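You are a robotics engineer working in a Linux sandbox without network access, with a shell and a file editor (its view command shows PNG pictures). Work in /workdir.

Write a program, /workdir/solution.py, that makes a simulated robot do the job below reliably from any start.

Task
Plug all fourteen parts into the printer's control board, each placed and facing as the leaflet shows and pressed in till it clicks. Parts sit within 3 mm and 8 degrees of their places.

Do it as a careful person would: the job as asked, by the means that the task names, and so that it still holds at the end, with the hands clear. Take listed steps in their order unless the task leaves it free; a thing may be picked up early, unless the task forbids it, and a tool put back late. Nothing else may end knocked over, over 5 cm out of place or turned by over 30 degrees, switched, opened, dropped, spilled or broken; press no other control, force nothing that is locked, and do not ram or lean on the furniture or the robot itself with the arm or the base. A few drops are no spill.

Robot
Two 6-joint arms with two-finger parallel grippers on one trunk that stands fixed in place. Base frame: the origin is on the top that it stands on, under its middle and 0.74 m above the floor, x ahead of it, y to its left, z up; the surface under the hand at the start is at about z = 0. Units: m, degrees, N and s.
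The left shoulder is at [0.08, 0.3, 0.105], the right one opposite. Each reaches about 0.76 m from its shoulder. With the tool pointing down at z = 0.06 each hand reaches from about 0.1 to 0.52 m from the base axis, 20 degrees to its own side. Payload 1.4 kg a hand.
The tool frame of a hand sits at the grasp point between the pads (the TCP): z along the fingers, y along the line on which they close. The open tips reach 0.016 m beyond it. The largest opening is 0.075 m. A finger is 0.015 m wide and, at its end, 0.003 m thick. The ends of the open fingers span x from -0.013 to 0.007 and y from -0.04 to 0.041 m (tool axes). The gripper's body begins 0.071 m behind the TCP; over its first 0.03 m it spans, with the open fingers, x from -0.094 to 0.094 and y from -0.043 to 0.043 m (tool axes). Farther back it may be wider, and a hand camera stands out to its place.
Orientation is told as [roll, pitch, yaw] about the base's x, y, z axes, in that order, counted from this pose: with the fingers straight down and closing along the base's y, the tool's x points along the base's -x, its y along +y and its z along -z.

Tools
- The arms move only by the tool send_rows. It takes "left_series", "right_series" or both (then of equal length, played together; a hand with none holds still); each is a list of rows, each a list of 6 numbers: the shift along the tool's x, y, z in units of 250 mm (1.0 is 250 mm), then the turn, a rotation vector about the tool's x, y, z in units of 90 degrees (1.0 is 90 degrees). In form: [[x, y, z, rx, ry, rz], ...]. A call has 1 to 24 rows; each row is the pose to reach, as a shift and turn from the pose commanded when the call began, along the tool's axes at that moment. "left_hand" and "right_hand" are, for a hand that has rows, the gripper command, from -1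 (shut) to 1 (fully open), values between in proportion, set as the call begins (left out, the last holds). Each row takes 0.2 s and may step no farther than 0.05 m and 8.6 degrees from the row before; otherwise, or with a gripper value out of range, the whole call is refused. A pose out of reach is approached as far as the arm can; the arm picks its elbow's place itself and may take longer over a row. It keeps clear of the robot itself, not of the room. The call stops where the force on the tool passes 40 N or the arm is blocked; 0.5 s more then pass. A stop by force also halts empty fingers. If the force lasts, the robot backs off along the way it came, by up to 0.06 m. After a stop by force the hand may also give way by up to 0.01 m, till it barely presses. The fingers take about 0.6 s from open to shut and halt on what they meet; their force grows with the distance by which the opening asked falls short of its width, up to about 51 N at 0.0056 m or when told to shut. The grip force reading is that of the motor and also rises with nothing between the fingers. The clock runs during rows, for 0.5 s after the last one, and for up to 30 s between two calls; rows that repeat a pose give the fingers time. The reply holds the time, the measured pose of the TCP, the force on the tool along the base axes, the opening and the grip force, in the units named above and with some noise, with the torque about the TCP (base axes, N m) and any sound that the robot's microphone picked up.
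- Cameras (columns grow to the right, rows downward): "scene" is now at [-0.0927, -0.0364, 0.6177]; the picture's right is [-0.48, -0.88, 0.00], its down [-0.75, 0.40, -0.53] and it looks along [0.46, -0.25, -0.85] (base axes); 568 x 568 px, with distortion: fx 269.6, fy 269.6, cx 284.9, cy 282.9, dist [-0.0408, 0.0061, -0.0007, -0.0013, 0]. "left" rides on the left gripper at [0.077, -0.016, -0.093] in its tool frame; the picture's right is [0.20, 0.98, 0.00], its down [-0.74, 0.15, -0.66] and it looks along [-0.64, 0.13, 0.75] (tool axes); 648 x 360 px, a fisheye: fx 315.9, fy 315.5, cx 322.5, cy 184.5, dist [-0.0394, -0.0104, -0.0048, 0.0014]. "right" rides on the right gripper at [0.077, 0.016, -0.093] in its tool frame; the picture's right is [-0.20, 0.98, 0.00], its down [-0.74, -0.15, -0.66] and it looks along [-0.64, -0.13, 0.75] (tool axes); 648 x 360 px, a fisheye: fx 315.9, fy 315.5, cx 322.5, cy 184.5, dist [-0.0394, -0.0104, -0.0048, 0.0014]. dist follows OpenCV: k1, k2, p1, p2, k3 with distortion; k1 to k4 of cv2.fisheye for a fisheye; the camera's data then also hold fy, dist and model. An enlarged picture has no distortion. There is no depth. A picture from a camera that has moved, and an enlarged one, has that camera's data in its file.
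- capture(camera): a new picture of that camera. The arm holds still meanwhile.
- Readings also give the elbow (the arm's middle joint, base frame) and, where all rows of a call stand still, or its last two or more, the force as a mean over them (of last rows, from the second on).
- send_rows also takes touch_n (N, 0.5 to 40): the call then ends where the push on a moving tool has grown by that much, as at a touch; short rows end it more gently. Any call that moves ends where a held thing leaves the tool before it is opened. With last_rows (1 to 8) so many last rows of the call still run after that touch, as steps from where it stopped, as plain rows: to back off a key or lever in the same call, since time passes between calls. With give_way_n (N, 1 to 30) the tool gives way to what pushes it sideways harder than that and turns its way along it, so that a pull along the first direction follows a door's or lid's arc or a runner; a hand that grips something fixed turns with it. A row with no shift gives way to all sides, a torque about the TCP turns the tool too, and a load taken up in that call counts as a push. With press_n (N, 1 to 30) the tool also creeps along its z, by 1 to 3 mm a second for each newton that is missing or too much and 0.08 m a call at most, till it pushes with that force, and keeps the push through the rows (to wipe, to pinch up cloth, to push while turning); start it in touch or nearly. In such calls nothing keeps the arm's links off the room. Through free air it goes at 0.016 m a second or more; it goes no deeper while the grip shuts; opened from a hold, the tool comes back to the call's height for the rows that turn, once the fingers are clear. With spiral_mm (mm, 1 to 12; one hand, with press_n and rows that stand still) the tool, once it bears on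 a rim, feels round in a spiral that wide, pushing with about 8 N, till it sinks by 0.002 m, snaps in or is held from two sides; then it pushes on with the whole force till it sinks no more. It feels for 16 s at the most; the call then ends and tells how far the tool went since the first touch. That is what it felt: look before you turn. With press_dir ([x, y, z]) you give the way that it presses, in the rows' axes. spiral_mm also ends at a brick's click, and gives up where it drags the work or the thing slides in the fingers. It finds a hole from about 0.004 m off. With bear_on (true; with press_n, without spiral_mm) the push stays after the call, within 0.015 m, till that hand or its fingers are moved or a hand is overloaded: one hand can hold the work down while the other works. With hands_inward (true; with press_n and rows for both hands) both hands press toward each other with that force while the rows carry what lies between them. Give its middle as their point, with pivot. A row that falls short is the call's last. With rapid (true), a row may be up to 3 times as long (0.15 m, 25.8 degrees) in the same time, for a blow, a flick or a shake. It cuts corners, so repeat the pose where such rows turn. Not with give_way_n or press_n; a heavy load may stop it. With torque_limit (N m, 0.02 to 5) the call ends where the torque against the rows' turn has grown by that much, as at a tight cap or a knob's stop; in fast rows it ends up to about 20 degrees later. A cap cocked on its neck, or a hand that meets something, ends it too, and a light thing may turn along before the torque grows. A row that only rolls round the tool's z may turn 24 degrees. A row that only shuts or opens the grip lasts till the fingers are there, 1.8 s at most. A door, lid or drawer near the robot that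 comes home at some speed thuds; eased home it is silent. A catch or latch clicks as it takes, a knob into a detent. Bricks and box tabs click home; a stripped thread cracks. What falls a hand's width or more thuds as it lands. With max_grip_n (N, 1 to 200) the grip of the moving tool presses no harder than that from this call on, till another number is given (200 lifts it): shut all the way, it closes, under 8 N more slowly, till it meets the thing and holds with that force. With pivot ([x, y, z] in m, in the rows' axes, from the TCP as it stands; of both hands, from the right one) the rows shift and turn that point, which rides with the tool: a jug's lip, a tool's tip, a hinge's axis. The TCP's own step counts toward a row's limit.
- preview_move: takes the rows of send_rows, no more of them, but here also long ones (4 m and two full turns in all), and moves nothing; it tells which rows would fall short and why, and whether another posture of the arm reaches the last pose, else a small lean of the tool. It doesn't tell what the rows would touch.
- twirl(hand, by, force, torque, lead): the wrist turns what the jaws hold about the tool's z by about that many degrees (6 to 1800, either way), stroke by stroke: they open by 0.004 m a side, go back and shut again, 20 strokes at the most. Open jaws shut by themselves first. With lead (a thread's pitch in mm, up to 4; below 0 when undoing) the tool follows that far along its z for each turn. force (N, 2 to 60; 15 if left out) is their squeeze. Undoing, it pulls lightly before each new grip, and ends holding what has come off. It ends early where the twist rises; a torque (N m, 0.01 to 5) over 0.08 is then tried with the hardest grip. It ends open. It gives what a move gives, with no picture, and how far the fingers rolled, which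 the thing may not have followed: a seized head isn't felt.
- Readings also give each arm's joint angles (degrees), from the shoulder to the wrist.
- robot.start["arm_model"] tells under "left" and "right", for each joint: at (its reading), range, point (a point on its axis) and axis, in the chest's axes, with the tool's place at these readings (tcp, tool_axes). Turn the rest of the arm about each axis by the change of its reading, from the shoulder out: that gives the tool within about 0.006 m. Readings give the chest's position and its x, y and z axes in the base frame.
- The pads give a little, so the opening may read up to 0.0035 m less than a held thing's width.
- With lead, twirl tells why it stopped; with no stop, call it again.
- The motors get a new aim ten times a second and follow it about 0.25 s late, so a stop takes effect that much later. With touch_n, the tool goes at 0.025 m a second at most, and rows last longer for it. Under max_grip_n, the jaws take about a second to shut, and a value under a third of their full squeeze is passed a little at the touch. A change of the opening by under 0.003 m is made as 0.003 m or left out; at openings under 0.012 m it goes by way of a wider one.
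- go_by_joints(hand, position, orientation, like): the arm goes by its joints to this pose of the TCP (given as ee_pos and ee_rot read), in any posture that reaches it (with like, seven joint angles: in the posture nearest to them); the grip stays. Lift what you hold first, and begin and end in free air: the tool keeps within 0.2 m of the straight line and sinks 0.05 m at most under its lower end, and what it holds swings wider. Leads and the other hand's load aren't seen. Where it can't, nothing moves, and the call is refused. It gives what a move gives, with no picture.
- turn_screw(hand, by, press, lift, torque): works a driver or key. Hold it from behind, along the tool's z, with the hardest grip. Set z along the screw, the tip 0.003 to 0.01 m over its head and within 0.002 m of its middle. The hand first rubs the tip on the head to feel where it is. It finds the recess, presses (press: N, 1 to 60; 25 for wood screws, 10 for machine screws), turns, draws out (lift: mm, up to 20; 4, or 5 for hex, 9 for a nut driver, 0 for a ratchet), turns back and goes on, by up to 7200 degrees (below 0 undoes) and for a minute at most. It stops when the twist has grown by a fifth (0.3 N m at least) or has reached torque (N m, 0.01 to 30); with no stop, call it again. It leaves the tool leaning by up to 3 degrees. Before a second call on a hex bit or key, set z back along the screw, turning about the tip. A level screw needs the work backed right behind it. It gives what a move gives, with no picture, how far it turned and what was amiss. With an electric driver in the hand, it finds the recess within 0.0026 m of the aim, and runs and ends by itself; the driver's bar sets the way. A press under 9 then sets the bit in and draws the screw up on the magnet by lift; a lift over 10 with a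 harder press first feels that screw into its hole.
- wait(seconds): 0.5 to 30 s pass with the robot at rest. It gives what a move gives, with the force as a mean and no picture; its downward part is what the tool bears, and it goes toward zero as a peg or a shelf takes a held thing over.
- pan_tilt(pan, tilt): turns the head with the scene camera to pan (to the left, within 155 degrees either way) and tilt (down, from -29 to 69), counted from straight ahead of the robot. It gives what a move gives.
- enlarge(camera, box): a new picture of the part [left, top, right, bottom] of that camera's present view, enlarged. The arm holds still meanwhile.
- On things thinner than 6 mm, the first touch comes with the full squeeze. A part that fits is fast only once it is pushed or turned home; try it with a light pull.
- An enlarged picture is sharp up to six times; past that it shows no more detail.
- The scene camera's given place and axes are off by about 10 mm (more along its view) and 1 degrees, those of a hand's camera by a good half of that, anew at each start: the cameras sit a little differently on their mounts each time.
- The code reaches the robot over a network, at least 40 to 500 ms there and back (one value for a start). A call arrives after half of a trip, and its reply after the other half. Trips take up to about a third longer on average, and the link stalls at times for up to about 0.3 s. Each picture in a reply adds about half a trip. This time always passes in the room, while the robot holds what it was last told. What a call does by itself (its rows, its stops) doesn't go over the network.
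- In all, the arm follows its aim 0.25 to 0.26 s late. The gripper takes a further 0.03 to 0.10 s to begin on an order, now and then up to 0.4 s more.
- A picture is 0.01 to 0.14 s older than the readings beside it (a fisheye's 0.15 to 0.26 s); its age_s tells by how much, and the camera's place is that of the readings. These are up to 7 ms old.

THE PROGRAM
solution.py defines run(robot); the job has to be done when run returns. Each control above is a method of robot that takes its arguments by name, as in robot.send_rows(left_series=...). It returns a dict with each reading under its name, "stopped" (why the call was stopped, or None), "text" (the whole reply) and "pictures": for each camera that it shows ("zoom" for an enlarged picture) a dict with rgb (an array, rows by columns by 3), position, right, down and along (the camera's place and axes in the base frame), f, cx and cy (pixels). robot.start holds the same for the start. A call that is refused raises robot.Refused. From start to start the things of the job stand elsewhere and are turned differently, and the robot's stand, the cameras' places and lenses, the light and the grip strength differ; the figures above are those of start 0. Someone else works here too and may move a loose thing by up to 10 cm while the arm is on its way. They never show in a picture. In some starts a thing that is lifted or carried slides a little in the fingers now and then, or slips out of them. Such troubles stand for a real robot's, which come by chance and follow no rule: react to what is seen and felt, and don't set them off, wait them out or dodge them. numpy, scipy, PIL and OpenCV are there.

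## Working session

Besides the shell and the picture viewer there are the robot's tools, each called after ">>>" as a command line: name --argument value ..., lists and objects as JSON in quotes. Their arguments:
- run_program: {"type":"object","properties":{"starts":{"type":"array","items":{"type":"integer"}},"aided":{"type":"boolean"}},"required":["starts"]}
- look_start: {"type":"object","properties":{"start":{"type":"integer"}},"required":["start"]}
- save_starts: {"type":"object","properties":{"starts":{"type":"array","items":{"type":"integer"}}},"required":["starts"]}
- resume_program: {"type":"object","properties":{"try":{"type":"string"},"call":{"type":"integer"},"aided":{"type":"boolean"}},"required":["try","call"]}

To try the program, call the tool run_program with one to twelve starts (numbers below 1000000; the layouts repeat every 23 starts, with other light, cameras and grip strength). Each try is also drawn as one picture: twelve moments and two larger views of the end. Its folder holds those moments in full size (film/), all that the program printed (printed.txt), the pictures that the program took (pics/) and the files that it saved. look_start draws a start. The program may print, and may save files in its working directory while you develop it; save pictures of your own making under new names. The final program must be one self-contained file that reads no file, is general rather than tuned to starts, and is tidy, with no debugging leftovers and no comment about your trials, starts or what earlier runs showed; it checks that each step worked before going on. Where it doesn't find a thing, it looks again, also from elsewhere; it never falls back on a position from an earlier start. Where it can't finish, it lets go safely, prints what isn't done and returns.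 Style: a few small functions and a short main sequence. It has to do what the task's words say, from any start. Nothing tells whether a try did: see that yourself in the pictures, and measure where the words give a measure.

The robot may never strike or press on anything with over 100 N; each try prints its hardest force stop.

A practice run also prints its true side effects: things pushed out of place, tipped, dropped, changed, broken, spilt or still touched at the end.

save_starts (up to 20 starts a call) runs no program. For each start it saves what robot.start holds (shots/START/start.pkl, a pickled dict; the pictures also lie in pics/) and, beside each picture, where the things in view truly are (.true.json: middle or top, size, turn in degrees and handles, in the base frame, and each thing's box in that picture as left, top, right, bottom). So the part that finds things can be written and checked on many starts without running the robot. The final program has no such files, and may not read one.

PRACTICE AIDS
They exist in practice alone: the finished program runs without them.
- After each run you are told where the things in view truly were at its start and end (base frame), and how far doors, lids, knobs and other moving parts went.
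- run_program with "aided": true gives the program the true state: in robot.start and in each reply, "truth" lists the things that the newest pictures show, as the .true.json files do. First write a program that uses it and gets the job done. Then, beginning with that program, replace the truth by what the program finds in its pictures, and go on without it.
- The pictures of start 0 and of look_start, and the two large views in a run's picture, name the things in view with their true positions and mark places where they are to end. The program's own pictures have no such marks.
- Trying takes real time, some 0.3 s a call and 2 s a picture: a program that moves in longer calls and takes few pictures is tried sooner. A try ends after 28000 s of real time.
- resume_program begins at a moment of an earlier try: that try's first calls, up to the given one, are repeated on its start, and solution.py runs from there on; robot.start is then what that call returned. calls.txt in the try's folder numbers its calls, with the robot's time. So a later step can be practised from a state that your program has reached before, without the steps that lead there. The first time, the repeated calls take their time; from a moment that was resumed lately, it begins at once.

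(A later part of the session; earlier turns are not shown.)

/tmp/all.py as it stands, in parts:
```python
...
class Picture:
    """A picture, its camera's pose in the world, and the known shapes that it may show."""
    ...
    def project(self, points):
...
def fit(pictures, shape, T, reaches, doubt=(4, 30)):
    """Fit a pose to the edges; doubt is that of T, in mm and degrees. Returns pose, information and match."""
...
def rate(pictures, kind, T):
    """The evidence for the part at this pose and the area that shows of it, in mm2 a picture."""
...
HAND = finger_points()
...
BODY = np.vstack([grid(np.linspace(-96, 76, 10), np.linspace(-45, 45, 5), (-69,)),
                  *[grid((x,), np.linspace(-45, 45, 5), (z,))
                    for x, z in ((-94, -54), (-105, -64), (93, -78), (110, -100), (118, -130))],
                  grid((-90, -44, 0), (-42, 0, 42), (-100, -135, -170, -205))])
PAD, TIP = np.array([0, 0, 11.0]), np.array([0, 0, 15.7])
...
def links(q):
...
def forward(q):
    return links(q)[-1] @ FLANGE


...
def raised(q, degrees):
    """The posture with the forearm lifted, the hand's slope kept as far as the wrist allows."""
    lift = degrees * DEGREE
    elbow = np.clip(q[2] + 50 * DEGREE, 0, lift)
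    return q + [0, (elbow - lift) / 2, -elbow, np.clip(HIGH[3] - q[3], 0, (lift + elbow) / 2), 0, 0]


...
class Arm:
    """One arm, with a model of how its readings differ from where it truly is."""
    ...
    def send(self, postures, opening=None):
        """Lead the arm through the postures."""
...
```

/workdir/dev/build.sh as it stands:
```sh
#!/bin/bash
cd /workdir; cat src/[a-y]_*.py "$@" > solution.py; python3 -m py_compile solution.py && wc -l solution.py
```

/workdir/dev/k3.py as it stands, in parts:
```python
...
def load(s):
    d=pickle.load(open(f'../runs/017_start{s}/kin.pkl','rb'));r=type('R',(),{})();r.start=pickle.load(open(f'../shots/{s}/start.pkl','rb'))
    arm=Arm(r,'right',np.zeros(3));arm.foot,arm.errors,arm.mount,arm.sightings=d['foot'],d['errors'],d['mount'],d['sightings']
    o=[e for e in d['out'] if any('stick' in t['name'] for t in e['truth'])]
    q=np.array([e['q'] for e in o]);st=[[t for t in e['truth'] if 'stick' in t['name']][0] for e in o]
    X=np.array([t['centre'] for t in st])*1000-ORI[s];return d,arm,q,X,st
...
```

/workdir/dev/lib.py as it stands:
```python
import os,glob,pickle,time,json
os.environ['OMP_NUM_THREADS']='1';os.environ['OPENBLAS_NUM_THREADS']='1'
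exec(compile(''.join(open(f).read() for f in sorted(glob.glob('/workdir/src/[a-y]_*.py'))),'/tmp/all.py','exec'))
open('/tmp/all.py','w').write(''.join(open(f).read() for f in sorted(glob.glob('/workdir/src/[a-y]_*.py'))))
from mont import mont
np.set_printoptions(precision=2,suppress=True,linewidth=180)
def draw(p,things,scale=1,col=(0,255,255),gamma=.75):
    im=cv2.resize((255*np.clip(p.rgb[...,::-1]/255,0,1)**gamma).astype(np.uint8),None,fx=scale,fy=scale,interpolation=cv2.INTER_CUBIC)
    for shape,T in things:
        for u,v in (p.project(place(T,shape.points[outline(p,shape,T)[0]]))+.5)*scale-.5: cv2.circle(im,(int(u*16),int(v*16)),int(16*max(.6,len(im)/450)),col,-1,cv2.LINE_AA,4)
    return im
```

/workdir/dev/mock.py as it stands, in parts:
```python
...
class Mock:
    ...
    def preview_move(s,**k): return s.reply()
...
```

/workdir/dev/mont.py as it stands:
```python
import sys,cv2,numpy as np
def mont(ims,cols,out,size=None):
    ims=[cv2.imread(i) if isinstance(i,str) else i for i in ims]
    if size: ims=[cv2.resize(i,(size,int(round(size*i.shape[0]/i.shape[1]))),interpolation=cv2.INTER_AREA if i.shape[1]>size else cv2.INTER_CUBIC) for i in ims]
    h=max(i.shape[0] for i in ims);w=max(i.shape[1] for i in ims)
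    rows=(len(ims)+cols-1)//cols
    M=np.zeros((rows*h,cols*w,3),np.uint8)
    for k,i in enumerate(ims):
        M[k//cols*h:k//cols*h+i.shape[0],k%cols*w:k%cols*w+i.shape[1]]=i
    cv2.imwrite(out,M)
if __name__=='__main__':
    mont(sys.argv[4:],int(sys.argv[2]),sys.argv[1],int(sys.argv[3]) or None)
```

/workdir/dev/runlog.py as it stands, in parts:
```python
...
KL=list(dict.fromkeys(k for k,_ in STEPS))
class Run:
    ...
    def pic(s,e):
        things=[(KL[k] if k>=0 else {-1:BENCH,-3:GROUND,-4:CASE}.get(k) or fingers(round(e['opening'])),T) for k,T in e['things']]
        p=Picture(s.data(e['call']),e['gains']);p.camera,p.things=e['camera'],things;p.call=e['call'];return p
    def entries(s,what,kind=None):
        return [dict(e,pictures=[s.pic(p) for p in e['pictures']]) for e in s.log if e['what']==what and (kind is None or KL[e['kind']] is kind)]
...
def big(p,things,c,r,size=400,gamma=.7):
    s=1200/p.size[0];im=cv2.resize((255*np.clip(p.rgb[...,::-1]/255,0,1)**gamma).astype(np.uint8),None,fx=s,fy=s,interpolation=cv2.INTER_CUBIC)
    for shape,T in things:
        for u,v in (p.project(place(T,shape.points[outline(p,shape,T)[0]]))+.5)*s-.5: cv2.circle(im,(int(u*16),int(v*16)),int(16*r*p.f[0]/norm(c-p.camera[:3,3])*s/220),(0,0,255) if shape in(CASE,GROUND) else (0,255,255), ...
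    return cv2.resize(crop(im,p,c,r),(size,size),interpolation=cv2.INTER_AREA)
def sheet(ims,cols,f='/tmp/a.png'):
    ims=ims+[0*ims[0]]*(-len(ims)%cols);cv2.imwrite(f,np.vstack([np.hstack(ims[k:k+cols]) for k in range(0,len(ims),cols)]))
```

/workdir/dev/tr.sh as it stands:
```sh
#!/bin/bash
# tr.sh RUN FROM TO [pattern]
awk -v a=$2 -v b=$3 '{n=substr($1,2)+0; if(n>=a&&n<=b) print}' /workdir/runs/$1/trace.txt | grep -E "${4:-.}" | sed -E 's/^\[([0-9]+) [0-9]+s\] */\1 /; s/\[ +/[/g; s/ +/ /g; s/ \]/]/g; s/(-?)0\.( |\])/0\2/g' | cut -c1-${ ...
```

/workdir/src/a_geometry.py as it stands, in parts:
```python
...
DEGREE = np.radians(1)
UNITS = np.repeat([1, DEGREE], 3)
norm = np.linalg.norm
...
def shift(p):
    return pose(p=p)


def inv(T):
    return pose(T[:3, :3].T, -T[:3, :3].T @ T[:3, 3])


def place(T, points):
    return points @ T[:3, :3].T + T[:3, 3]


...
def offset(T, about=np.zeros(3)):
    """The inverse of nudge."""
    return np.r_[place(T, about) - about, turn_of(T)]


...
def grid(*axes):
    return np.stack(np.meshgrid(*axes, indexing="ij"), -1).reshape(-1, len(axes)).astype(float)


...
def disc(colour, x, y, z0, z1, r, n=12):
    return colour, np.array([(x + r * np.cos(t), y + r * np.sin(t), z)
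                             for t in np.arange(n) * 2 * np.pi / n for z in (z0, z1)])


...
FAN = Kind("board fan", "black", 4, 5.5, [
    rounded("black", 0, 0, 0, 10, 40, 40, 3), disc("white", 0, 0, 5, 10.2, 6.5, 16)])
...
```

View /tmp/a.png

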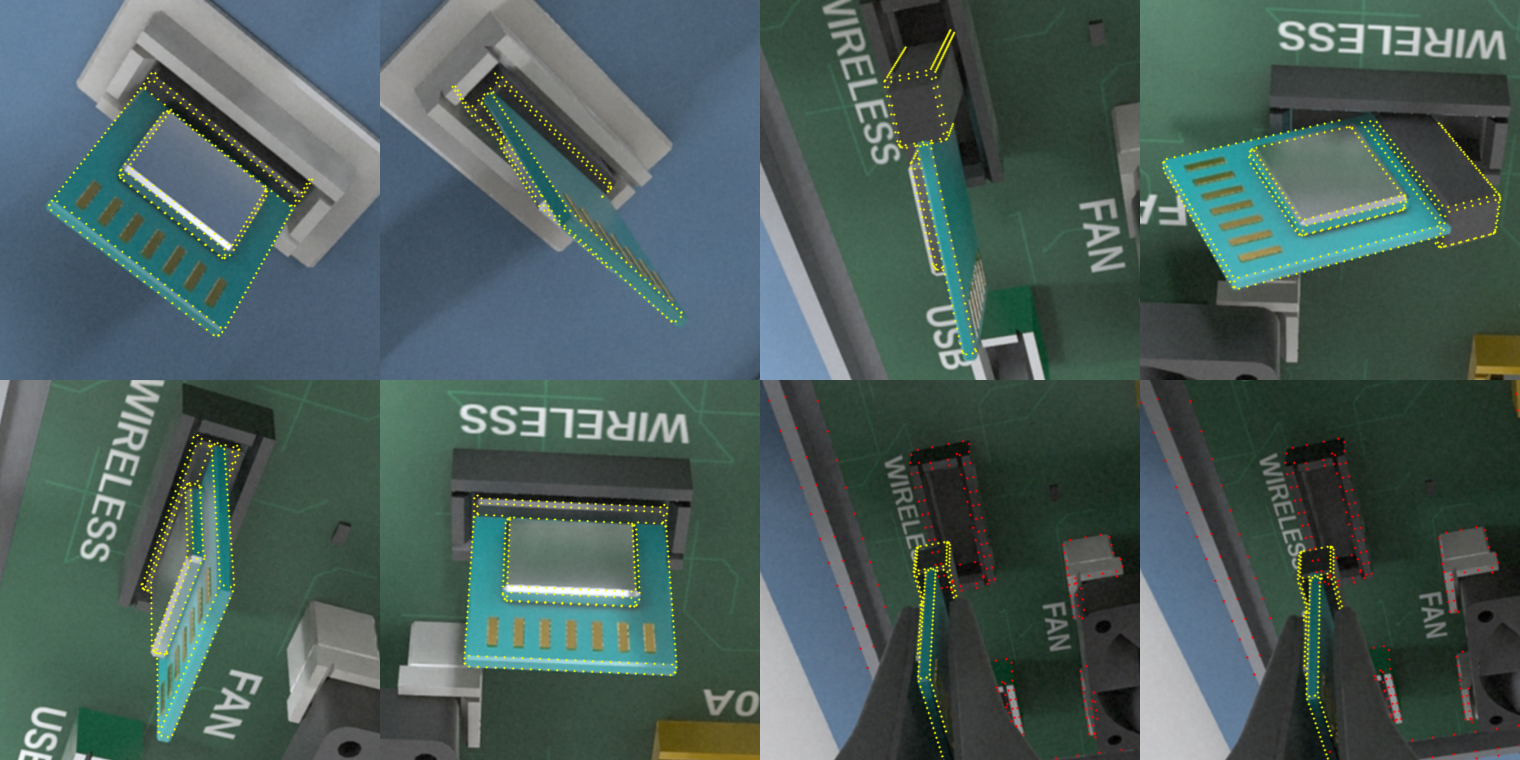

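```bash
cd /workdir && W=150 dev/tr.sh 019_start7 150 190 | grep -v -E "gather|case \[0"; W=150 dev/tr.sh 019_start7 385 500 | grep -v -E "gather|board|settled"; W=150 dev/tr.sh 019_start2 255 310 | grep -v -E "gather|board|settled";  W=150 dev/tr.sh 019_start9 462 500 | grep -v -E "gather|board|settled"
```

```text
151 in hand [0.3 -0.3 0.2 -0.3 0.2 0.1] odds -288 per -0.8
156 settled in 4 [0.2 0 0.3]
158 wiggle 2.5 [-1.3 0.7 3.3] -> [-1.8 0.2 2.7] turn [0.2 0.5 0]
159 wiggle 3.5 [-1.8 0.2 2.7] -> [-2.7 -0.4 2.] turn [-0.2 0.7 0]
166 press held z [2. 1.6 1.1 -1. -2.6 -4.6 -5. -3.1] xy [-2.7 -0.4] [-5.1 -0.6] F 26 open 13.9 clicks 0 True
167 fingers 29 -> 28.8 miss [-1.3 0.7 3.3] shift [0.1 -0.1 0] F [-1.4, 0.1, -1.7]
172 look stepper driver odds 909 per 2.4 at [44.5 46.9 38.] moved [1.8 0.3 2.5] up [-0.02, 0.39, 0.92] turned 23 rested [0 0 0] lead 795 in 2
172 plan 0s right PLUG x lean 23 0 pad [0 0 21.] width 13.5 open 27.5 to [42.9 46.6 23.5] q [-2. -18. 46. 40 2. -3.]
177 fingers 0 -> 12.6 miss [0.1 0.1 0] shift [0.2 -0.3 0.2] F [0.0, -1.8, 0.6]
180 in hand [0.7 0.9 0.1 1.1 0 0.2] odds 531 per 1.6
180 board [0.1 0 0 -0.1 -0.1 0] 0.48 0.48 case [1. 0.5 0]
182 settled in 1 [-0.4 0.3 -0.2]
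187 text: ['heard: snap']
188 press held z [1. 0.5 -0.1 -0.4 -1.6 -0.1] xy [-0.5 -0.2] [0.3 -0.5] F 19 open 12.5 clicks 1 True
189 fingers 28 -> 27.4 miss [-0.5 -0.2 1.] shift [0.1 -1. 0] F [0.5, 1.0, -1.2]
386 look heater relay odds 1998 per 2.6 at [108.1 -68.5 16.] moved [0.9 0.5 -0.1] up [1.0, 0.0, 0.0] turned 2 rested [0.4 0.2 -0.7]
386 plan 1s right UP y lean 35 45 pad [6.6 0 16.1] width 23.2 open 37.2 to [-25.4 280.4 8.9] q [-27. -3. 43. 19. 17. -27.]
391 fingers 0 -> 22.0 miss [0.5 -0.9 -0.1] shift [0.1 0.1 0.1] F [0.0, -0.3, -0.7]
398 fingers 37 -> 37.0 miss [0.2 -1. 1.9] shift [0.1 -0.1 0] F [-0.1, 0.0, -0.1]
403 look heater relay odds 1382 per 2.5 at [-28. 281. 23.1] moved [-4.4 2.4 -0.7] up [0.0, -0.0, 1.0] turned 10 rested [0.1 0 -0.8]
403 plan 1s right PLUG x lean 0 0 pad [0 3. 17.1] width 16.0 open 30.0 to [42.8 -81. 23.5] q [52. 15. 18. 57. 1. 7.]
408 fingers 0 -> 15.3 miss [0.3 0.5 -0.1] shift [-0.1 0 0.1] F [-1.3, -1.0, 0.6]
412 in hand [-0.4 0.6 -0.3 0.4 -0.3 0.4] odds 1507 per 2.7
419 wiggle 2.5 [-1.8 0.3 5.6] -> [-1.7 0.3 5.2] turn [0 0.2 -0.2]
420 wiggle 3.5 [-1.7 0.3 5.2] -> [-1.6 0 5.3] turn [-0.1 0.2 -0.1]
421 wiggle 4.5 [-1.6 0 5.3] -> [-2.2 -0.5 5.4] turn [-0.3 0.3 0.1]
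428 press held z [5.4 5.2 4.9 4.6 4. 2.5 0.4 5.7] xy [-2.2 -0.5] [-4.1 0.9] F 31 open 15.0 clicks 0 True
429 fingers 30 -> 30.0 miss [-1.8 0.3 5.6] shift [-0.4 0.2 0.3] F [0.2, 0.6, 0.1]
435 look heater relay odds 1616 per 2.7 at [55.3 -81.1 41.1] moved [12.5 -0.1 2.5] up [-0.04, -0.7, 0.71] turned 45 rested [0 0 0]
435 plan 0s right PLUG x lean 45 0 pad [0 3. 20.1] width 16.0 open 30.0 to [42.9 -80.9 23.5] q [-38. -23. 58. 17. 24. -31.]
440 fingers 0 -> 15.1 miss [0.7 0.3 1.2] shift [-0.1 -0.2 1.1] F [1.6, -1.6, 0.3]
443 in hand [1.2 0.3 1.8 0.2 0.8 -0.4] odds 226 per 0.4
453 press held z [0.3 -2.2 -2.9 -3.2 -3.3 -3.7 -6. -2.] xy [-0.4 0.6] [-0.1 0.7] F 27 open 15.0 clicks 0 True
454 fingers 30 -> 30.0 miss [-0.4 0.6 0.3] shift [-0.9 0.3 0.4] F [-1.6, 1.9, -2.0]
459 look heater relay odds 1220 per 1.8 at [40.3 -81.5 39.6] moved [-2.6 -0.6 1.] up [-0.0, 0.96, -0.27] turned 106 rested [0 0 0]
459 plan 1s right LAY x lean 1 15 pad [0 -1.6 9.3] width 16.0 open 30.0 to [-51.9 -212.4 19.6] q [-25. 11. 20 60 -1. -26.]
464 fingers 0 -> 15.0 miss [-0.5 -0.6 0.1] shift [0.3 0.1 0.1] F [0.4, 0.5, -1.4]
471 fingers 30 -> 30.0 miss [-0.6 0.7 3.1] shift [0.8 -2.3 0.3] F [1.5, -1.0, 0.3]
477 look heater relay odds 1424 per 2.2 at [-67.1 -220.5 19.6] moved [-2.1 -0.5 0] up [-0.0, 1.0, 0.0] turned 1 rested [0 -0.1 -0.2]
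477 plan 1s right UP x lean 40 45 pad [0 -0.4 10.9] width 16.0 open 30.0 to [-185. -239.7 0.8] q [-89. 30 16. 66. 34. 54.]
482 fingers 0 -> 15.1 miss [0.5 0.8 -0.4] shift [0.2 0.1 0.1] F [0.1, 1.0, 0.0]
488 fingers 30 -> 30.1 miss [-0.6 -2.3 1.6] shift [-0.1 -0.1 0.1] F [-0.5, -2.0, -2.1]
494 look heater relay odds 1547 per 2.7 at [-186. -242.3 15.1] moved [-1. -1.3 -0.8] up [0.0, -0.0, 1.0] turned 5 rested [0 0.1 0.2]
494 plan 1s right PLUG y lean 0 0 pad [3. 0 17.1] width 23.2 open 37.2 to [42.3 -81.5 23.5] q [-95. 8. 27. 54. -1. 83.]
499 fingers 0 -> 22.0 miss [0.1 0.4 1.] shift [0 0 0] F [0.2, 2.2, 0.0]
258 fingers 0 -> 13.8 miss [-0.5 -0.6 0.1] shift [-0.1 0 0.1] F [-0.3, 1.8, -0.4]
262 in hand [-0.2 0.3 0 0.4 0.2 0] odds -395 per -1.2
269 wiggle 2.5 [0 -0.3 4.8] -> [0.1 -0.1 4.5] turn [0 0 0.1]
270 wiggle 3.5 [0.1 -0.1 4.5] -> [0.9 -0.1 3.9] turn [0.2 -0.1 0]
271 wiggle 4.5 [0.9 -0.1 3.9] -> [-6.3 -1.8 2.8] turn [-0.3 1.6 0.1]
275 in hand [0.4 0.9 0.7 1.1 0.1 -0.3] odds -469 per -1.5
280 wiggle 2.5 [-0.7 0.2 3.4] -> [-0.5 -0.1 3.1] turn [0 -0.3 0]
281 wiggle 3.5 [-0.5 -0.1 3.1] -> [-7.2 -1. 0.8] turn [-0.2 1.5 0.2]
285 in hand [-0.4 1. 0.4 0.9 0 -0.1] odds -408 per -1.4
291 wiggle 2.5 [-0.2 -0.1 3.3] -> [0 -0.2 3.1] turn [0 0 0.2]
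292 wiggle 3.5 [0 -0.2 3.1] -> [-0.4 -0.1 3.1] turn [-0.1 0.1 0.2]
293 wiggle 4.5 [-0.4 -0.1 3.1] -> [-7.3 -1.4 1.6] turn [-0.3 1.4 0.1]
296 HITCH the part doesn't go in
301 fingers 29 -> 28.9 miss [-0.8 0.8 1.6] shift [-0.2 -0.4 0] F [-0.3, -0.2, 0.2]
307 case [0.8 0 -0.2] head [-0.1 0.1 0.1 0 0 0] matches [0.6, 0.51, 0.51]
463 fingers 33 -> 33.0 miss [0.2 -0.4 0.3] shift [0.1 -0.2 0.1] F [-1.0, 0.1, 0.1]
469 look blue fuse odds 670 per 2.3 at [116. 100.4 10.8] moved [1. 0.4 0] up [-0.0, -1.0, -0.0] turned 0 rested [-0.3 -0.5 1.2]
469 plan 0s right UP x lean 35 45 pad [0 -4.9 12.9] width 19.0 open 33.0 to [14.4 270 10] q [-13. 33. 9. 67. 29. 55.]
475 fingers 0 -> 18.0 miss [-1.2 0.9 1.2] shift [0 -0.2 0.1] F [-2.3, 0.9, 0.2]
479 in hand [-1.9 0.5 -1.1 0 0.7 -0.1] odds -45 per -0.2
479 HITCH the part has slid too far in the fingers
484 fingers 33 -> 33.0 miss [-0.8 -0.4 1.6] shift [-0.1 0.2 0.2] F [-1.2, -0.3, 2.1]
490 case [0.8 -0.2 -0.1] head [0.3 -0.2 -0.4 0 0 0] matches [0.54, 0.46, 0.46]
496 look blue fuse odds 604 per 2.1 at [117.4 100 10.7] moved [1.4 -0.4 0] up [-0.0, -1.0, 0.0] turned 0 rested [-0.2 0.2 0.4]
496 plan 0s right UP x lean 35 45 pad [0 -4.9 12.9] width 19.0 open 33.0 to [14.4 270 10] q [-13. 34. 8. 68. 29. 55.]
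```

```bash
cd /workdir/dev && cat > v6.py <<'E'
from runlog import *
ims=[]
r=Run('019_start7')
es=r.entries('look',FAN)
print([e['pictures'][0].call for e in es])
for k in (0,2,5,6,9,10):
    e=es[k]
    for p in e['pictures'][:2]: ims.append(big(p,[(FAN,e['T'])],place(e['T'],FAN.centre),40,250))
sheet(ims,6)
E
python3 v6.py
```

```text
[758, 768, 774, 793, 802, 809, 826, 843, 852, 869, 885, 894]
```

View /tmp/a.png

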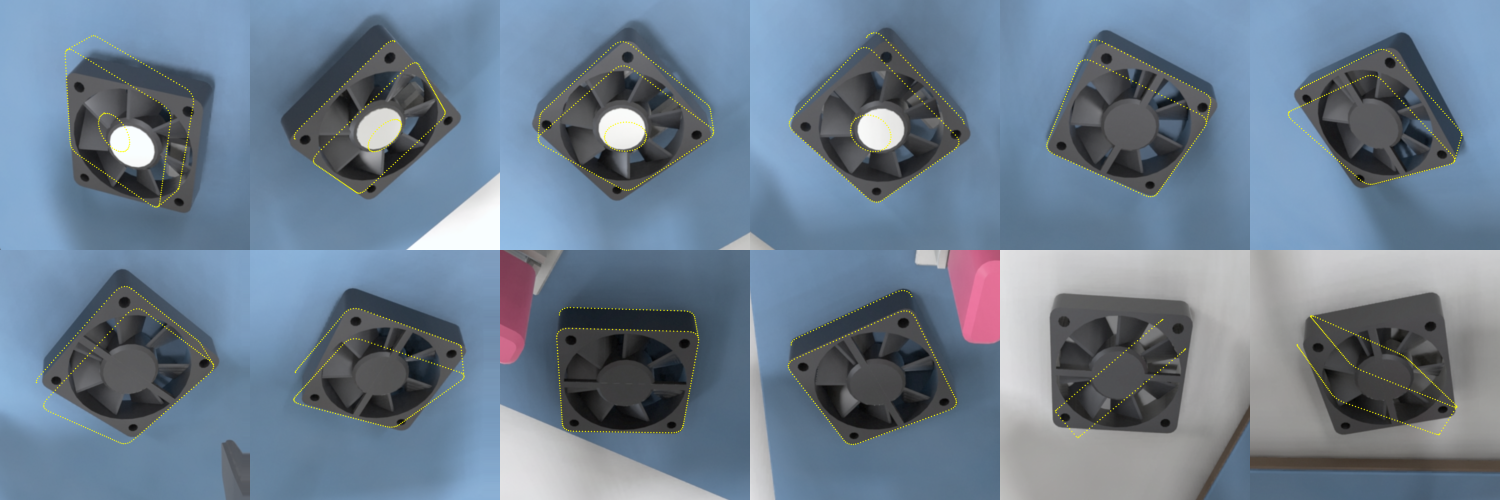

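```bash
cd /workdir/dev && cat > v6.py <<'E'
from runlog import *
ims=[]
for n,calls in ((7,(151,443)),(2,(262,275)),(9,(479,)),(5,(448,577,676,737,786))):
    r=Run(f'019_start{n}')
    for e in r.log:
        if e['what']=='hand' and e['pictures'][0]['call'] in calls:
            p=r.pic(e['pictures'][0]);K=KL[e['kind']];ims.append(big(p,[(K,e['T'])],place(e['T'],K.centre),28,300))
sheet(ims,5)
E
python3 v6.py; cd ..; W=150 dev/tr.sh 019_start7 125 151; W=150 dev/tr.sh 019_start2 240 262
```

```text
125 look stepper driver odds 962 per 2.1 at [-67.9 300.8 15.5] moved [-2.9 0.8 0] up [1.0, 0.0, 0.0] turned 1 rested [0.2 0.5 -1.] lead 482 in 2
125 plan 0s right UP y lean 40 40 pad [2.3 0 6.1] width 20.4 open 34.4 to [-65.2 299.5 9.2] q [85. 35. 9. 75. -28. -43.]
130 fingers 0 -> 18.9 miss [-0.2 0 1.1] shift [0.3 -0.1 0] F [-0.4, -2.4, 0.6]
136 fingers 34 -> 34.9 miss [-1.6 -0.7 4.7] shift [0.5 0.9 0.5] F [-0.2, -0.5, -0.4]
142 look stepper driver odds 857 per 2.0 at [-66.2 300.3 20] moved [-1.9 -1. -1.] up [0.0, -0.0, 1.0] turned 10 rested [0.2 -0.1 -0.4] lead 750 in 2
142 plan 0s right PLUG x lean 0 0 pad [0 -3. 17.] width 14.8 open 28.8 to [42.7 46.6 23.5] q [54. 6. 28. 56. 1. 83.]
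147 fingers 0 -> 13.9 miss [-0.3 0.4 -0.4] shift [-0.1 0.3 0.2] F [0.1, 0.2, 0.4]
151 in hand [0.3 -0.3 0.2 -0.3 0.2 0.1] odds -288 per -0.8
151 board [0.1 0 0.1 0 -0.1 0.1] 0.49 0.49 case [0.9 0.6 0]
240 fingers 0 -> 12.7 miss [0.4 0.2 1.6] shift [0 0 0.1] F [-0.8, -0.5, -0.3]
247 fingers 28 -> 27.8 miss [0.3 1. 7.2] shift [0.5 -3.7 -1.7] F [-0.4, -1.2, 1.0]
253 look stepper driver odds 799 per 1.8 at [-62.7 -218. 20] moved [1.6 1.7 -0.5] up [-0.0, -0.0, 1.0] turned 5 rested [-0.1 0 0.1] lead 748 in 2
253 plan 0s right PLUG x lean 0 0 pad [0 -3. 17.] width 14.8 open 28.8 to [42.5 -13.9 23.5] q [-49. 16. 17. 59. -2. 10]
258 fingers 0 -> 13.8 miss [-0.5 -0.6 0.1] shift [-0.1 0 0.1] F [-0.3, 1.8, -0.4]
262 in hand [-0.2 0.3 0 0.4 0.2 0] odds -395 per -1.2
262 board [0.4 0.2 -0.1 -0.1 -0.1 0.1] 0.52 0.52 case [1. 0.2 0]
```

View /tmp/a.png

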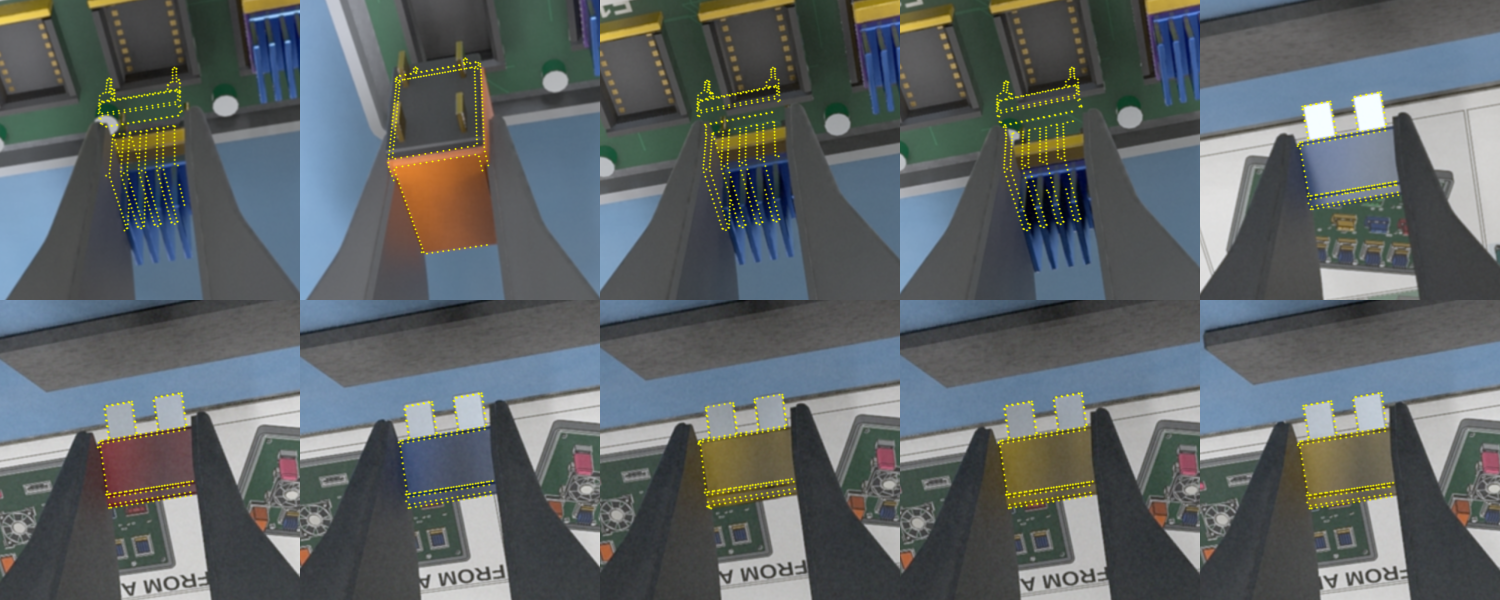

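```bash
cd /workdir/dev && cat > m3.py <<'E'
from runlog import *
from collections import defaultdict
rows=defaultdict(list)
for n in (0,2,4,5,7,9):
    r=Run(f'019_start{n}')
    for e in r.log:
        if e['what']!='hand': continue
        p=r.pic(e['pictures'][0]);K=KL[e['kind']];hold=e['hold'];closing=abs(hold[:3,1]);N=e['tool']@inv(hold)
        T,_,m=fit([p],K,N,(3,2,1,.6,.4),np.r_[1.5-.7*closing,2+2*closing]);o,a=rate([p],K,T)
        d=offset(inv(e['tool'])@T@hold,PAD)/UNITS
        rows[K.name].append((m,o/(a+1),norm(d[[0,2]]),d[4],n,p.call))
for k,v in rows.items():
    v=np.array(v);print(k,len(v),'median',np.median(v[:,:4],0),'max shift %.1f tilt %.1f'%(v[:,2].max(),abs(v[:,3]).max()))
    for row in v[np.argsort(v[:,0])[:6]]: print('    ',row)
E
python3 m3.py
```

```text
stepper driver 36 median [0.43 1.45 0.94 0.7 ] max shift 2.9 tilt 2.2
     [  0.06  -0.85   0.39   0.19   7.   151.  ]
     [  0.06  -1.25   0.21   0.16   2.   262.  ]
     [  0.09  -1.35   0.56  -0.02   2.   285.  ]
     [  0.1   -1.53   0.8    0.05   2.   275.  ]
     [  0.36   1.97   0.31   2.16   7.   365.  ]
     [  0.38   1.59   0.94   0.04   7.   240.  ]
heater relay 8 median [0.45 2.71 1.46 0.17] max shift 2.2 tilt 0.9
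     [  0.24   0.4    2.19   0.83   7.   443.  ]
     [  0.36   2.51   1.98   0.22   4.   378.  ]
     [  0.43   2.71   0.53  -0.3    7.   412.  ]
     [  0.44   2.72   0.26   0.19   0.   416.  ]
     [  0.47   2.67   1.58   0.15   7.   503.  ]
     [  0.5    2.77   0.77  -0.02   2.   439.  ]
blue fuse 16 median [0.35 1.12 0.92 0.52] max shift 2.2 tilt 2.2
     [  0.16  -0.18   0.83   0.18   5.   589.  ]
     [   0.16   -0.84    0.29    0.43    0.   1594.  ]
     [  0.21   0.06   1.4    0.61   5.   577.  ]
     [   0.26    1.93    0.97   -0.56    0.   1617.  ]
     [  0.28   0.57   0.33   0.54   4.   521.  ]
     [  0.28   1.45   1.51   0.19   2.   584.  ]
yellow fuse 16 median [0.35 1.56 0.79 0.27] max shift 3.2 tilt 3.7
     [  0.1    0.85   0.63   0.14   5.   689.  ]
     [  0.15   0.97   1.01   0.35   5.   676.  ]
     [  0.19   1.41   0.17  -0.16   4.   596.  ]
     [  0.21   1.21   1.96   1.1    5.   702.  ]
     [  0.21   2.16   0.44  -0.25   2.   652.  ]
     [  0.28   2.6    0.89  -0.09   7.   737.  ]
board fan 6 median [ 0.33  0.57  0.82 -0.03] max shift 1.9 tilt 1.4
     [  0.13   0.54   1.9   -1.37   2.   683.  ]
     [  0.27   0.65   0.33   0.73   4.   629.  ]
     [   0.29    0.66    0.72   -0.34    0.   1057.  ]
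     [  0.38   0.57   0.82  -0.01   5.   845.  ]
     [  0.41   0.46   0.84   0.07   9.   631.  ]
     [  0.43   0.58   0.81  -0.04   5.   856.  ]
terminal block 13 median [0.35 1.32 1.26 1.02] max shift 2.0 tilt 2.0
     [   0.24    1.15    0.78   -2.03    0.   1303.  ]
     [  0.29   1.59   0.73   1.95   7.   979.  ]
     [   0.3     1.22    1.41   -0.72    0.   1370.  ]
     [  0.31   1.35   0.14   1.54   4.   764.  ]
     [   0.33    1.5     1.34   -0.94    7.   1027.  ]
     [  0.34   1.2    1.06   1.12   4.   701.  ]
wireless card 13 median [0.37 0.37 0.3  0.66] max shift 1.9 tilt 1.8
     [  0.29  -0.17   0.3   -0.15   4.   791.  ]
     [   0.3     0.14    1.85    1.77    5.   1136.  ]
     [   0.31    0.25    0.62    0.05    0.   1397.  ]
     [   0.32    0.54    1.2     0.92    7.   1056.  ]
     [   0.33    0.26    0.24    0.98    5.   1107.  ]
     [   0.37    0.48    0.29    1.37    5.   1190.  ]
firmware stick 17 median [ 0.45  2.41  1.2  -0.2 ] max shift 3.2 tilt 3.1
     [  0.23   2.55   2.58  -1.92   2.   870.  ]
     [  0.28   2.14   1.2    2.62   9.   903.  ]
     [  0.36   2.07   3.15   3.08   9.   813.  ]
     [   0.42    0.5     0.85   -0.51    7.   1191.  ]
     [  0.43   1.75   1.47   0.8    4.   867.  ]
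     [   0.43    2.54    2.17    0.49    7.   1084.  ]
red fuse 14 median [0.33 1.19 1.11 0.1 ] max shift 2.3 tilt 1.4
     [  0.13   1.86   1.17  -0.43   7.   600.  ]
     [  0.21   0.68   0.36   0.21   4.   449.  ]
     [  0.25   1.17   0.55  -0.64   2.   513.  ]
     [  0.25   1.84   0.94   0.19   7.   571.  ]
     [  0.27  -0.02   0.27   0.17   4.   427.  ]
     [   0.28    1.67    1.     -0.18    0.   1563.  ]
```

```bash
cd /workdir && cat > dev/x7.py <<'E'

def run(robot):
    arm = Arm(robot, "right", np.zeros(3))
    first = True
    for q in ([60,-7,40,60,-44,102],[60,-7,40,60,44,-102],[60,-7,40,60,0,0],[60,-7,40,60,0,100],[60,-7,40,60,0,-100],[60,10,15,65,0,0],[60,25,-5,70,0,0],[60,10,15,65,-44,100],[60,10,15,65,44,100],[60,-30,55,65,0,0],[60,-20,55,10,0,0],[60,25,15,84,0,0]):
        q = np.radians(q)
        try:
            arm.send([raised(arm.aim, 8), raised(q, 8), q, q])
        except Hitch as h: print(h)
        rows = q + np.outer(np.arange(1, 25) * 3.3 * DEGREE, np.eye(6)[0])
        moves = inv(forward(arm.aim)) @ forward(rows)
        r = robot.preview_move(right_series=[(offset(T) / np.repeat([250, np.pi / 2], 3)).tolist() for T in moves])
        print(np.degrees(q).round(), np.degrees(arm.q).round(), forward(q)[:3, 3].round(), r["text"][:420 if first else 200].replace("\n", " | "))
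        first = False
E
dev/build.sh dev/x7.py
```

```text
1498 solution.py
```

>>> run_program --starts '[0]'

```text
start 0: the program ran to its end; ended at 55 s after 26 calls; force stops 0; side effects: none; picture: runs/020_start0/film.png
truly, at the start (base frame, m): stepper driver middle [0.365, -0.029, 0.016], turned 32.0 degrees; stepper driver middle [0.27, -0.057, 0.019], turned 84.0 degrees; stepper driver middle [0.26, -0.17, 0.021], turned 180.0 degrees; stepper driver middle [0.234, -0.209, 0.016], turned -167.0 degrees; stepper driver middle [0.426, -0.382, 0.016], turned -50.0 degrees; red blade fuse middle [0.376, -0.205, 0.011], turned 104.0 degrees; blue blade fuse middle [0.182, -0.032, 0.011], turned 150.0 degrees; yellow blade fuse middle [0.355, -0.469, 0.011], turned 95.0 degrees; terminal block middle [0.134, -0.134, 0.007], turned 107.0 degrees; terminal block middle [0.137, -0.086, 0.007], turned -145.0 degrees; heater relay middle [0.376, -0.247, 0.016], turned -113.0 degrees; wireless card middle [0.268, -0.52, 0.027], turned -90.0 degrees; firmware stick middle [0.213, -0.52, 0.031], turned -90.0 degrees; board fan middle [0.268, -0.605, 0.02], turned -90.0 degrees; drop off tray middle [0.458, 0.27, 0.03], turned -90.0 degrees; electronics board middle [0.298, -0.35, 0.01], turned -90.0 degrees
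truly, at the end (base frame, m): stepper driver middle [0.365, -0.029, 0.016], turned 32.0 degrees; stepper driver middle [0.27, -0.057, 0.019], turned 84.0 degrees; stepper driver middle [0.26, -0.17, 0.021], turned 180.0 degrees; stepper driver middle [0.234, -0.209, 0.016], turned -167.0 degrees; stepper driver middle [0.426, -0.382, 0.016], turned -50.0 degrees; red blade fuse middle [0.376, -0.205, 0.011], turned 104.0 degrees; blue blade fuse middle [0.182, -0.032, 0.011], turned 150.0 degrees; terminal block middle [0.134, -0.134, 0.007], turned 107.0 degrees; terminal block middle [0.137, -0.086, 0.007], turned -145.0 degrees; heater relay middle [0.376, -0.247, 0.016], turned -113.0 degrees; wireless card middle [0.268, -0.52, 0.027], turned -90.0 degrees; firmware stick middle [0.213, -0.52, 0.031], turned -90.0 degrees; board fan middle [0.268, -0.605, 0.02], turned -90.0 degrees; drop off tray middle [0.458, 0.27, 0.03], turned -90.0 degrees; control board case middle [0.258, -0.35, 0.023], turned -90.0 degrees; electronics board middle [0.298, -0.35, 0.01], turned -90.0 degrees

[ 60.  -7.  40.  60.   0. 100.] [60. -7. 39. 61.  0. 99.] [ 73. 213.  44.] right hand would fall short: row 5, 6, 7, 8, 9, 10, 11, 12, 13, 14, 15, 16, 17, 18, 19, 20, 21, 22, 23, 24 (row 5: the arm would meet the robot's body; short by 0.013 m and 3.0 degrees; another postur
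[  60.   -7.   40.   60.    0. -100.] [ 60.  -7.  40.  61.   0. -99.] [148. 170.  44.] right hand would fall short: row 9, 10, 11, 12, 13, 14, 15, 16, 17, 18, 19, 20, 21, 22, 23, 24 (row 9: the arm would meet the robot's body; short by 0.005 m and 1.0 degrees; another posture of the arm
[60. 10. 15. 65.  0.  0.] [60.  9. 14. 66.  0. -0.] [135. 233.  76.] right hand would fall short: row 9, 10, 11, 12, 13, 14, 15, 16, 17, 18, 19, 20, 21, 22, 23, 24 (row 9: the arm would meet the robot's body; short by 0.017 m and 4.0 degrees; another posture of the arm
[60. 25. -5. 70.  0.  0.] [60. 24. -5. 71.  0. -0.] [169. 293.  77.] right hand would fall short: row 10, 11, 12, 13, 14, 15, 16, 17, 18, 19, 20, 21, 22, 23, 24 (row 10: the arm would meet the robot's body; short by 0.016 m and 3.0 degrees; another posture of the arm r
[ 60.  10.  15.  65. -44. 100.] [ 60.  11.  15.  65. -43.  99.] [233. 236.  92.] right hand would fall short: row 13, 14, 15, 16, 17, 18, 19, 20, 21, 22, 23, 24 (row 13: the arm would meet the robot's body; short by 0.017 m and 3.0 degrees; another posture of the arm reaches the l
[ 60.  10.  15.  65.  44. 100.] [ 60.  10.  14.  66.  43. 100.] [ 33. 351. 152.] right hand would fall short: row 4, 5, 6, 7, 8, 9, 10, 11, 12, 13, 14, 15, 16, 17, 18, 19, 20, 21, 22, 23, 24 (row 4: the arm would meet the robot's body; short by 0.009 m and 1.0 degrees; another pos
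[ 60. -30.  55.  65.   0.   0.] [ 60. -28.  44.  73.   3.   6.] [46. 79. 44.] right hand would fall short: row 1, 2, 3, 4, 5, 6, 7, 8, 9, 10, 11, 12, 13, 14, 15, 16, 17, 18, 19, 20, 21, 22, 23, 24 (row 1: the arm would meet the robot's body; short by 0.003 m and 2.0 degrees; no
[ 60. -20.  55.  10.   0.   0.] [ 59. -20.  45.  21.   0.   3.] [152. 263.  61.] right hand would fall short: row 10, 11, 12, 13, 14, 15, 16, 17, 18, 19, 20, 21, 22, 23, 24 (row 10: the arm would meet the robot's body; short by 0.007 m and 1.0 degrees; another posture of the arm r
[60. 25. 15. 84.  0.  0.] [58. 20.  3. 86.  2.  1.] [ 93. 162.  58.] right hand would fall short: row 11, 12, 13, 14, 15, 16, 17, 18, 19, 20, 21, 22, 23, 24 (row 11: the arm would meet the robot's body; short by 0.007 m and 2.0 degrees; another posture of the arm reach
```

```bash
cd /workdir/dev && cat > k4.py <<'E'
from lib import *
import re
for l in open('/workdir/runs/020_start0/printed.txt'):
    v=re.findall(r'\[([^\]]*)\]',l)
    if len(v)<3: print(l[:200]);continue
    q=np.array(v[0].split(),float);m=re.search(r'row (\d+): ([^;]*); short by ([\d.]+) m and ([\d.]+)',l)
    if not m: print(q,l[60:160]);continue
    q[0]+=3.3*int(m[1])-float(m[4]);Q=np.radians(q);F=[shift((60,-300,0))@T for T in links(Q)];T=shift((60,-300,0))@forward(Q)
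    pts=place(T,np.vstack([BODY,HAND[:,:3]]));d=norm(pts[:,:2],axis=1);k=d.argmin()
    arm=np.vstack([np.linspace(F[2][:3,3],F[3][:3,3],10),np.linspace(F[3][:3,3],F[4][:3,3],4),np.linspace(F[4][:3,3],T[:3,3],6)]);a=norm(arm[:,:2],axis=1)
    print(q,'hand',d[k].round(),pts[k].round(),np.vstack([BODY,HAND[:,:3]])[k].round(),'axis',a.min().round(),arm[a.argmin()].round(),a.argmin())
Q=np.radians([106,-8,50,51,-39,98]);T=shift((60,-300,0))@forward(Q);pts=place(T,np.vstack([BODY,HAND[:,:3]]));d=norm(pts[:,:2],axis=1);print(d.min(),pts[d.argmin()],T[:3,3],[ (shift((60,-300,0))@F)[:3,3].round() for F in links(Q)[2:5]])
E
python3 k4.py; cd ..; W=150 dev/tr.sh 019_start0 1181 1300 'plan|HITCH'
```

```text
[ 85.4  -7.   40.   60.  -44.  102. ] hand 2.0 [ 2. -1. 76.] [ 118.   45. -130.] axis 108.0 [ 78. -75. 284.] 9
[  72.2   -7.    40.    60.    44.  -102. ] hand 32.0 [ 22. -23. 183.] [-105.  -45.  -64.] axis 78.0 [ 48. -61.  60.] 19
[98.9 -7.  40.  60.   0.   0. ] hand 30.0 [ -5. -29. 105.] [-105.   22.  -64.] axis 81.0 [ 25. -77. 284.] 9
[ 73.5  -7.   40.   60.    0.  100. ] hand 6.0 [ -6.  -2. 141.] [ 110.   22. -100.] axis 111.0 [ 81. -76.  44.] 19
[  88.7   -7.    40.    60.     0.  -100. ] hand 43.0 [ 13. -41. 247.] [ -90.  -42. -205.] axis 99.0 [ 65. -74. 284.] 9
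[85.7 10.  15.  65.   0.   0. ] hand 38.0 [ 37.  -9. 145.] [-20.  45. -69.] axis 82.0 [ 82.  -5. 175.] 16
[90. 25. -5. 70.  0.  0.] hand 15.0 [ 15.   1. 146.] [ 38.  45. -69.] axis 60.0 [ 60.  -1. 326.] 6
[ 99.9  10.   15.   65.  -44.  100. ] hand 3.0 [  0.   3. 100.] [ 57. -22. -69.] axis 11.0 [  6.   9. 316.] 9
[ 72.2  10.   15.   65.   44.  100. ] hand 20.0 [ 10.  17. 246.] [ 57. -45. -69.] axis 54.0 [ 18.  50. 152.] 19
[ 61.3 -30.   55.   65.    0.    0. ] hand 156.0 [ 115. -106.  108.] [-105.   45.  -64.] axis 220.0 [ 125. -181.  284.] 9
[ 92. -20.  55.  10.   0.   0.] hand 8.0 [  5.  -6. 150.] [-58.  45. -69.] axis 50.0 [49.  3. 61.] 19
[94.3 25.  15.  84.   0.   0. ] hand 5.0 [ -4.  -2. 228.] [   0.   42. -205.] axis 38.0 [ 37.   7. 258.] 7
56.3520336104747 [  8.54 -55.7   59.82] [ 73.06 -88.7   16.42] [array([  65., -316.,  366.]), array([   3., -102.,  247.]), array([   4., -106.,  173.])]
1181 plan 0s right UP x lean 40 45 pad [0 6.8 7.3] width 22.0 open 36.0 to [-165.3 279.8 0.5] q [123. 6. 50 49. -36. -61.]
1184 HITCH the arm fell short
1196 plan 0s right UP x lean 45 40 pad [0 0.6 14.2] width 22.0 open 36.0 to [-145.4 -200.1 0.5] q [111. -6. 49. 54. -44. 104.]
1198 HITCH the arm fell short
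1210 plan 0s right UP x lean 40 40 pad [0 0.3 13.5] width 22.0 open 36.0 to [115.2 -39.3 9.] q [106. -8. 49. 52. -39. 99.]
1212 HITCH the arm fell short
1224 plan 0s right UP x lean 40 40 pad [0 0.3 13.5] width 22.0 open 36.0 to [-145.7 -200.2 1.] q [106. -8. 50 52. -39. 98.]
1226 HITCH the arm fell short
1241 plan 1s right LAY x lean 3 10 pad [0 -1.1 9.5] width 22.0 open 36.0 to [-149.7 311.9 7.1] q [97. -12. 50 50 -2. -96.]
1260 plan 1s right LAY x lean 20 20 pad [0 0 12.5] width 22.0 open 36.0 to [-65. 210.7 15.1] q [81. -3. 42. 31. -6. 22.]
1277 plan 1s right UP x lean 35 45 pad [0 0.7 9.9] width 22.0 open 36.0 to [-65.7 220 9.] q [67. 31. 13. 78. -13. -18.]
1294 plan 0s right PLUG y lean 5 5 pad [-2.4 -0.1 16.5] width 14.2 open 28.2 to [-46. 71.9 23.5] q [60 3. 33. 58. -2. -29.]
```

View /workdir/start0/pics/000_scene.png

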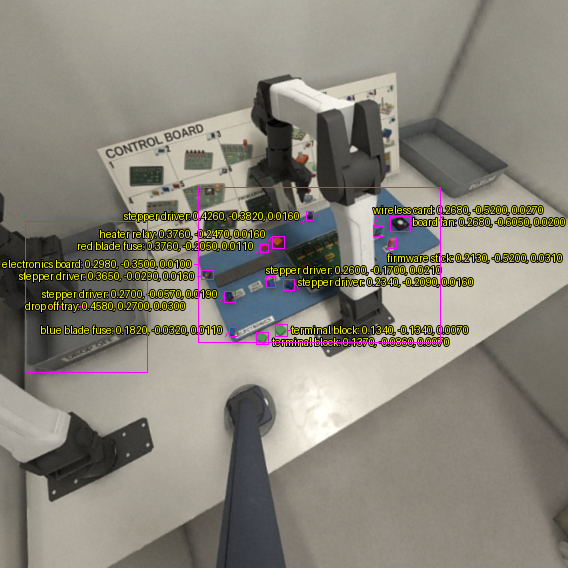

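```bash
cd /workdir/dev && cat > k5.py <<'E'
from lib import *
ims=[]
for n in (0,2,11,14):
    s=pickle.load(open(f'/workdir/shots/{n}/start.pkl','rb'));p=Picture(s['pictures']['scene'],1)
    im=cv2.resize(np.clip(p.rgb[...,::-1],0,255).astype(np.uint8),None,fx=1.5,fy=1.5)
    for pts,c in [(disc("",0,0,0,20,55,30)[1],(0,255,255)),(grid([0],[0],range(0,500,10)),(0,0,255)),(grid(range(-200,1,50),[0],[0]),(0,255,0))]:
        for u,v in p.project(pts)*1.5: cv2.circle(im,(int(u),int(v)),2,c,-1)
    ims.append(im[450:,200:600]);print(s['chest position'] if 'chest position' in s else [k for k in s],p.camera[:3,3])
cv2.imwrite('/tmp/a.png',np.hstack(ims))
E
python3 k5.py
```

```text
[-0.0001, 0.0001, 0.1049] [-92.7 -36.4 617.7]
[-0.0001, -0.0, 0.1049] [-84.5 -37.2 626.2]
[-0.0001, -0.0001, 0.105] [-98.4 -37.6 613.7]
[0.0001, -0.0002, 0.105] [-85.  -47.7 632.7]
```

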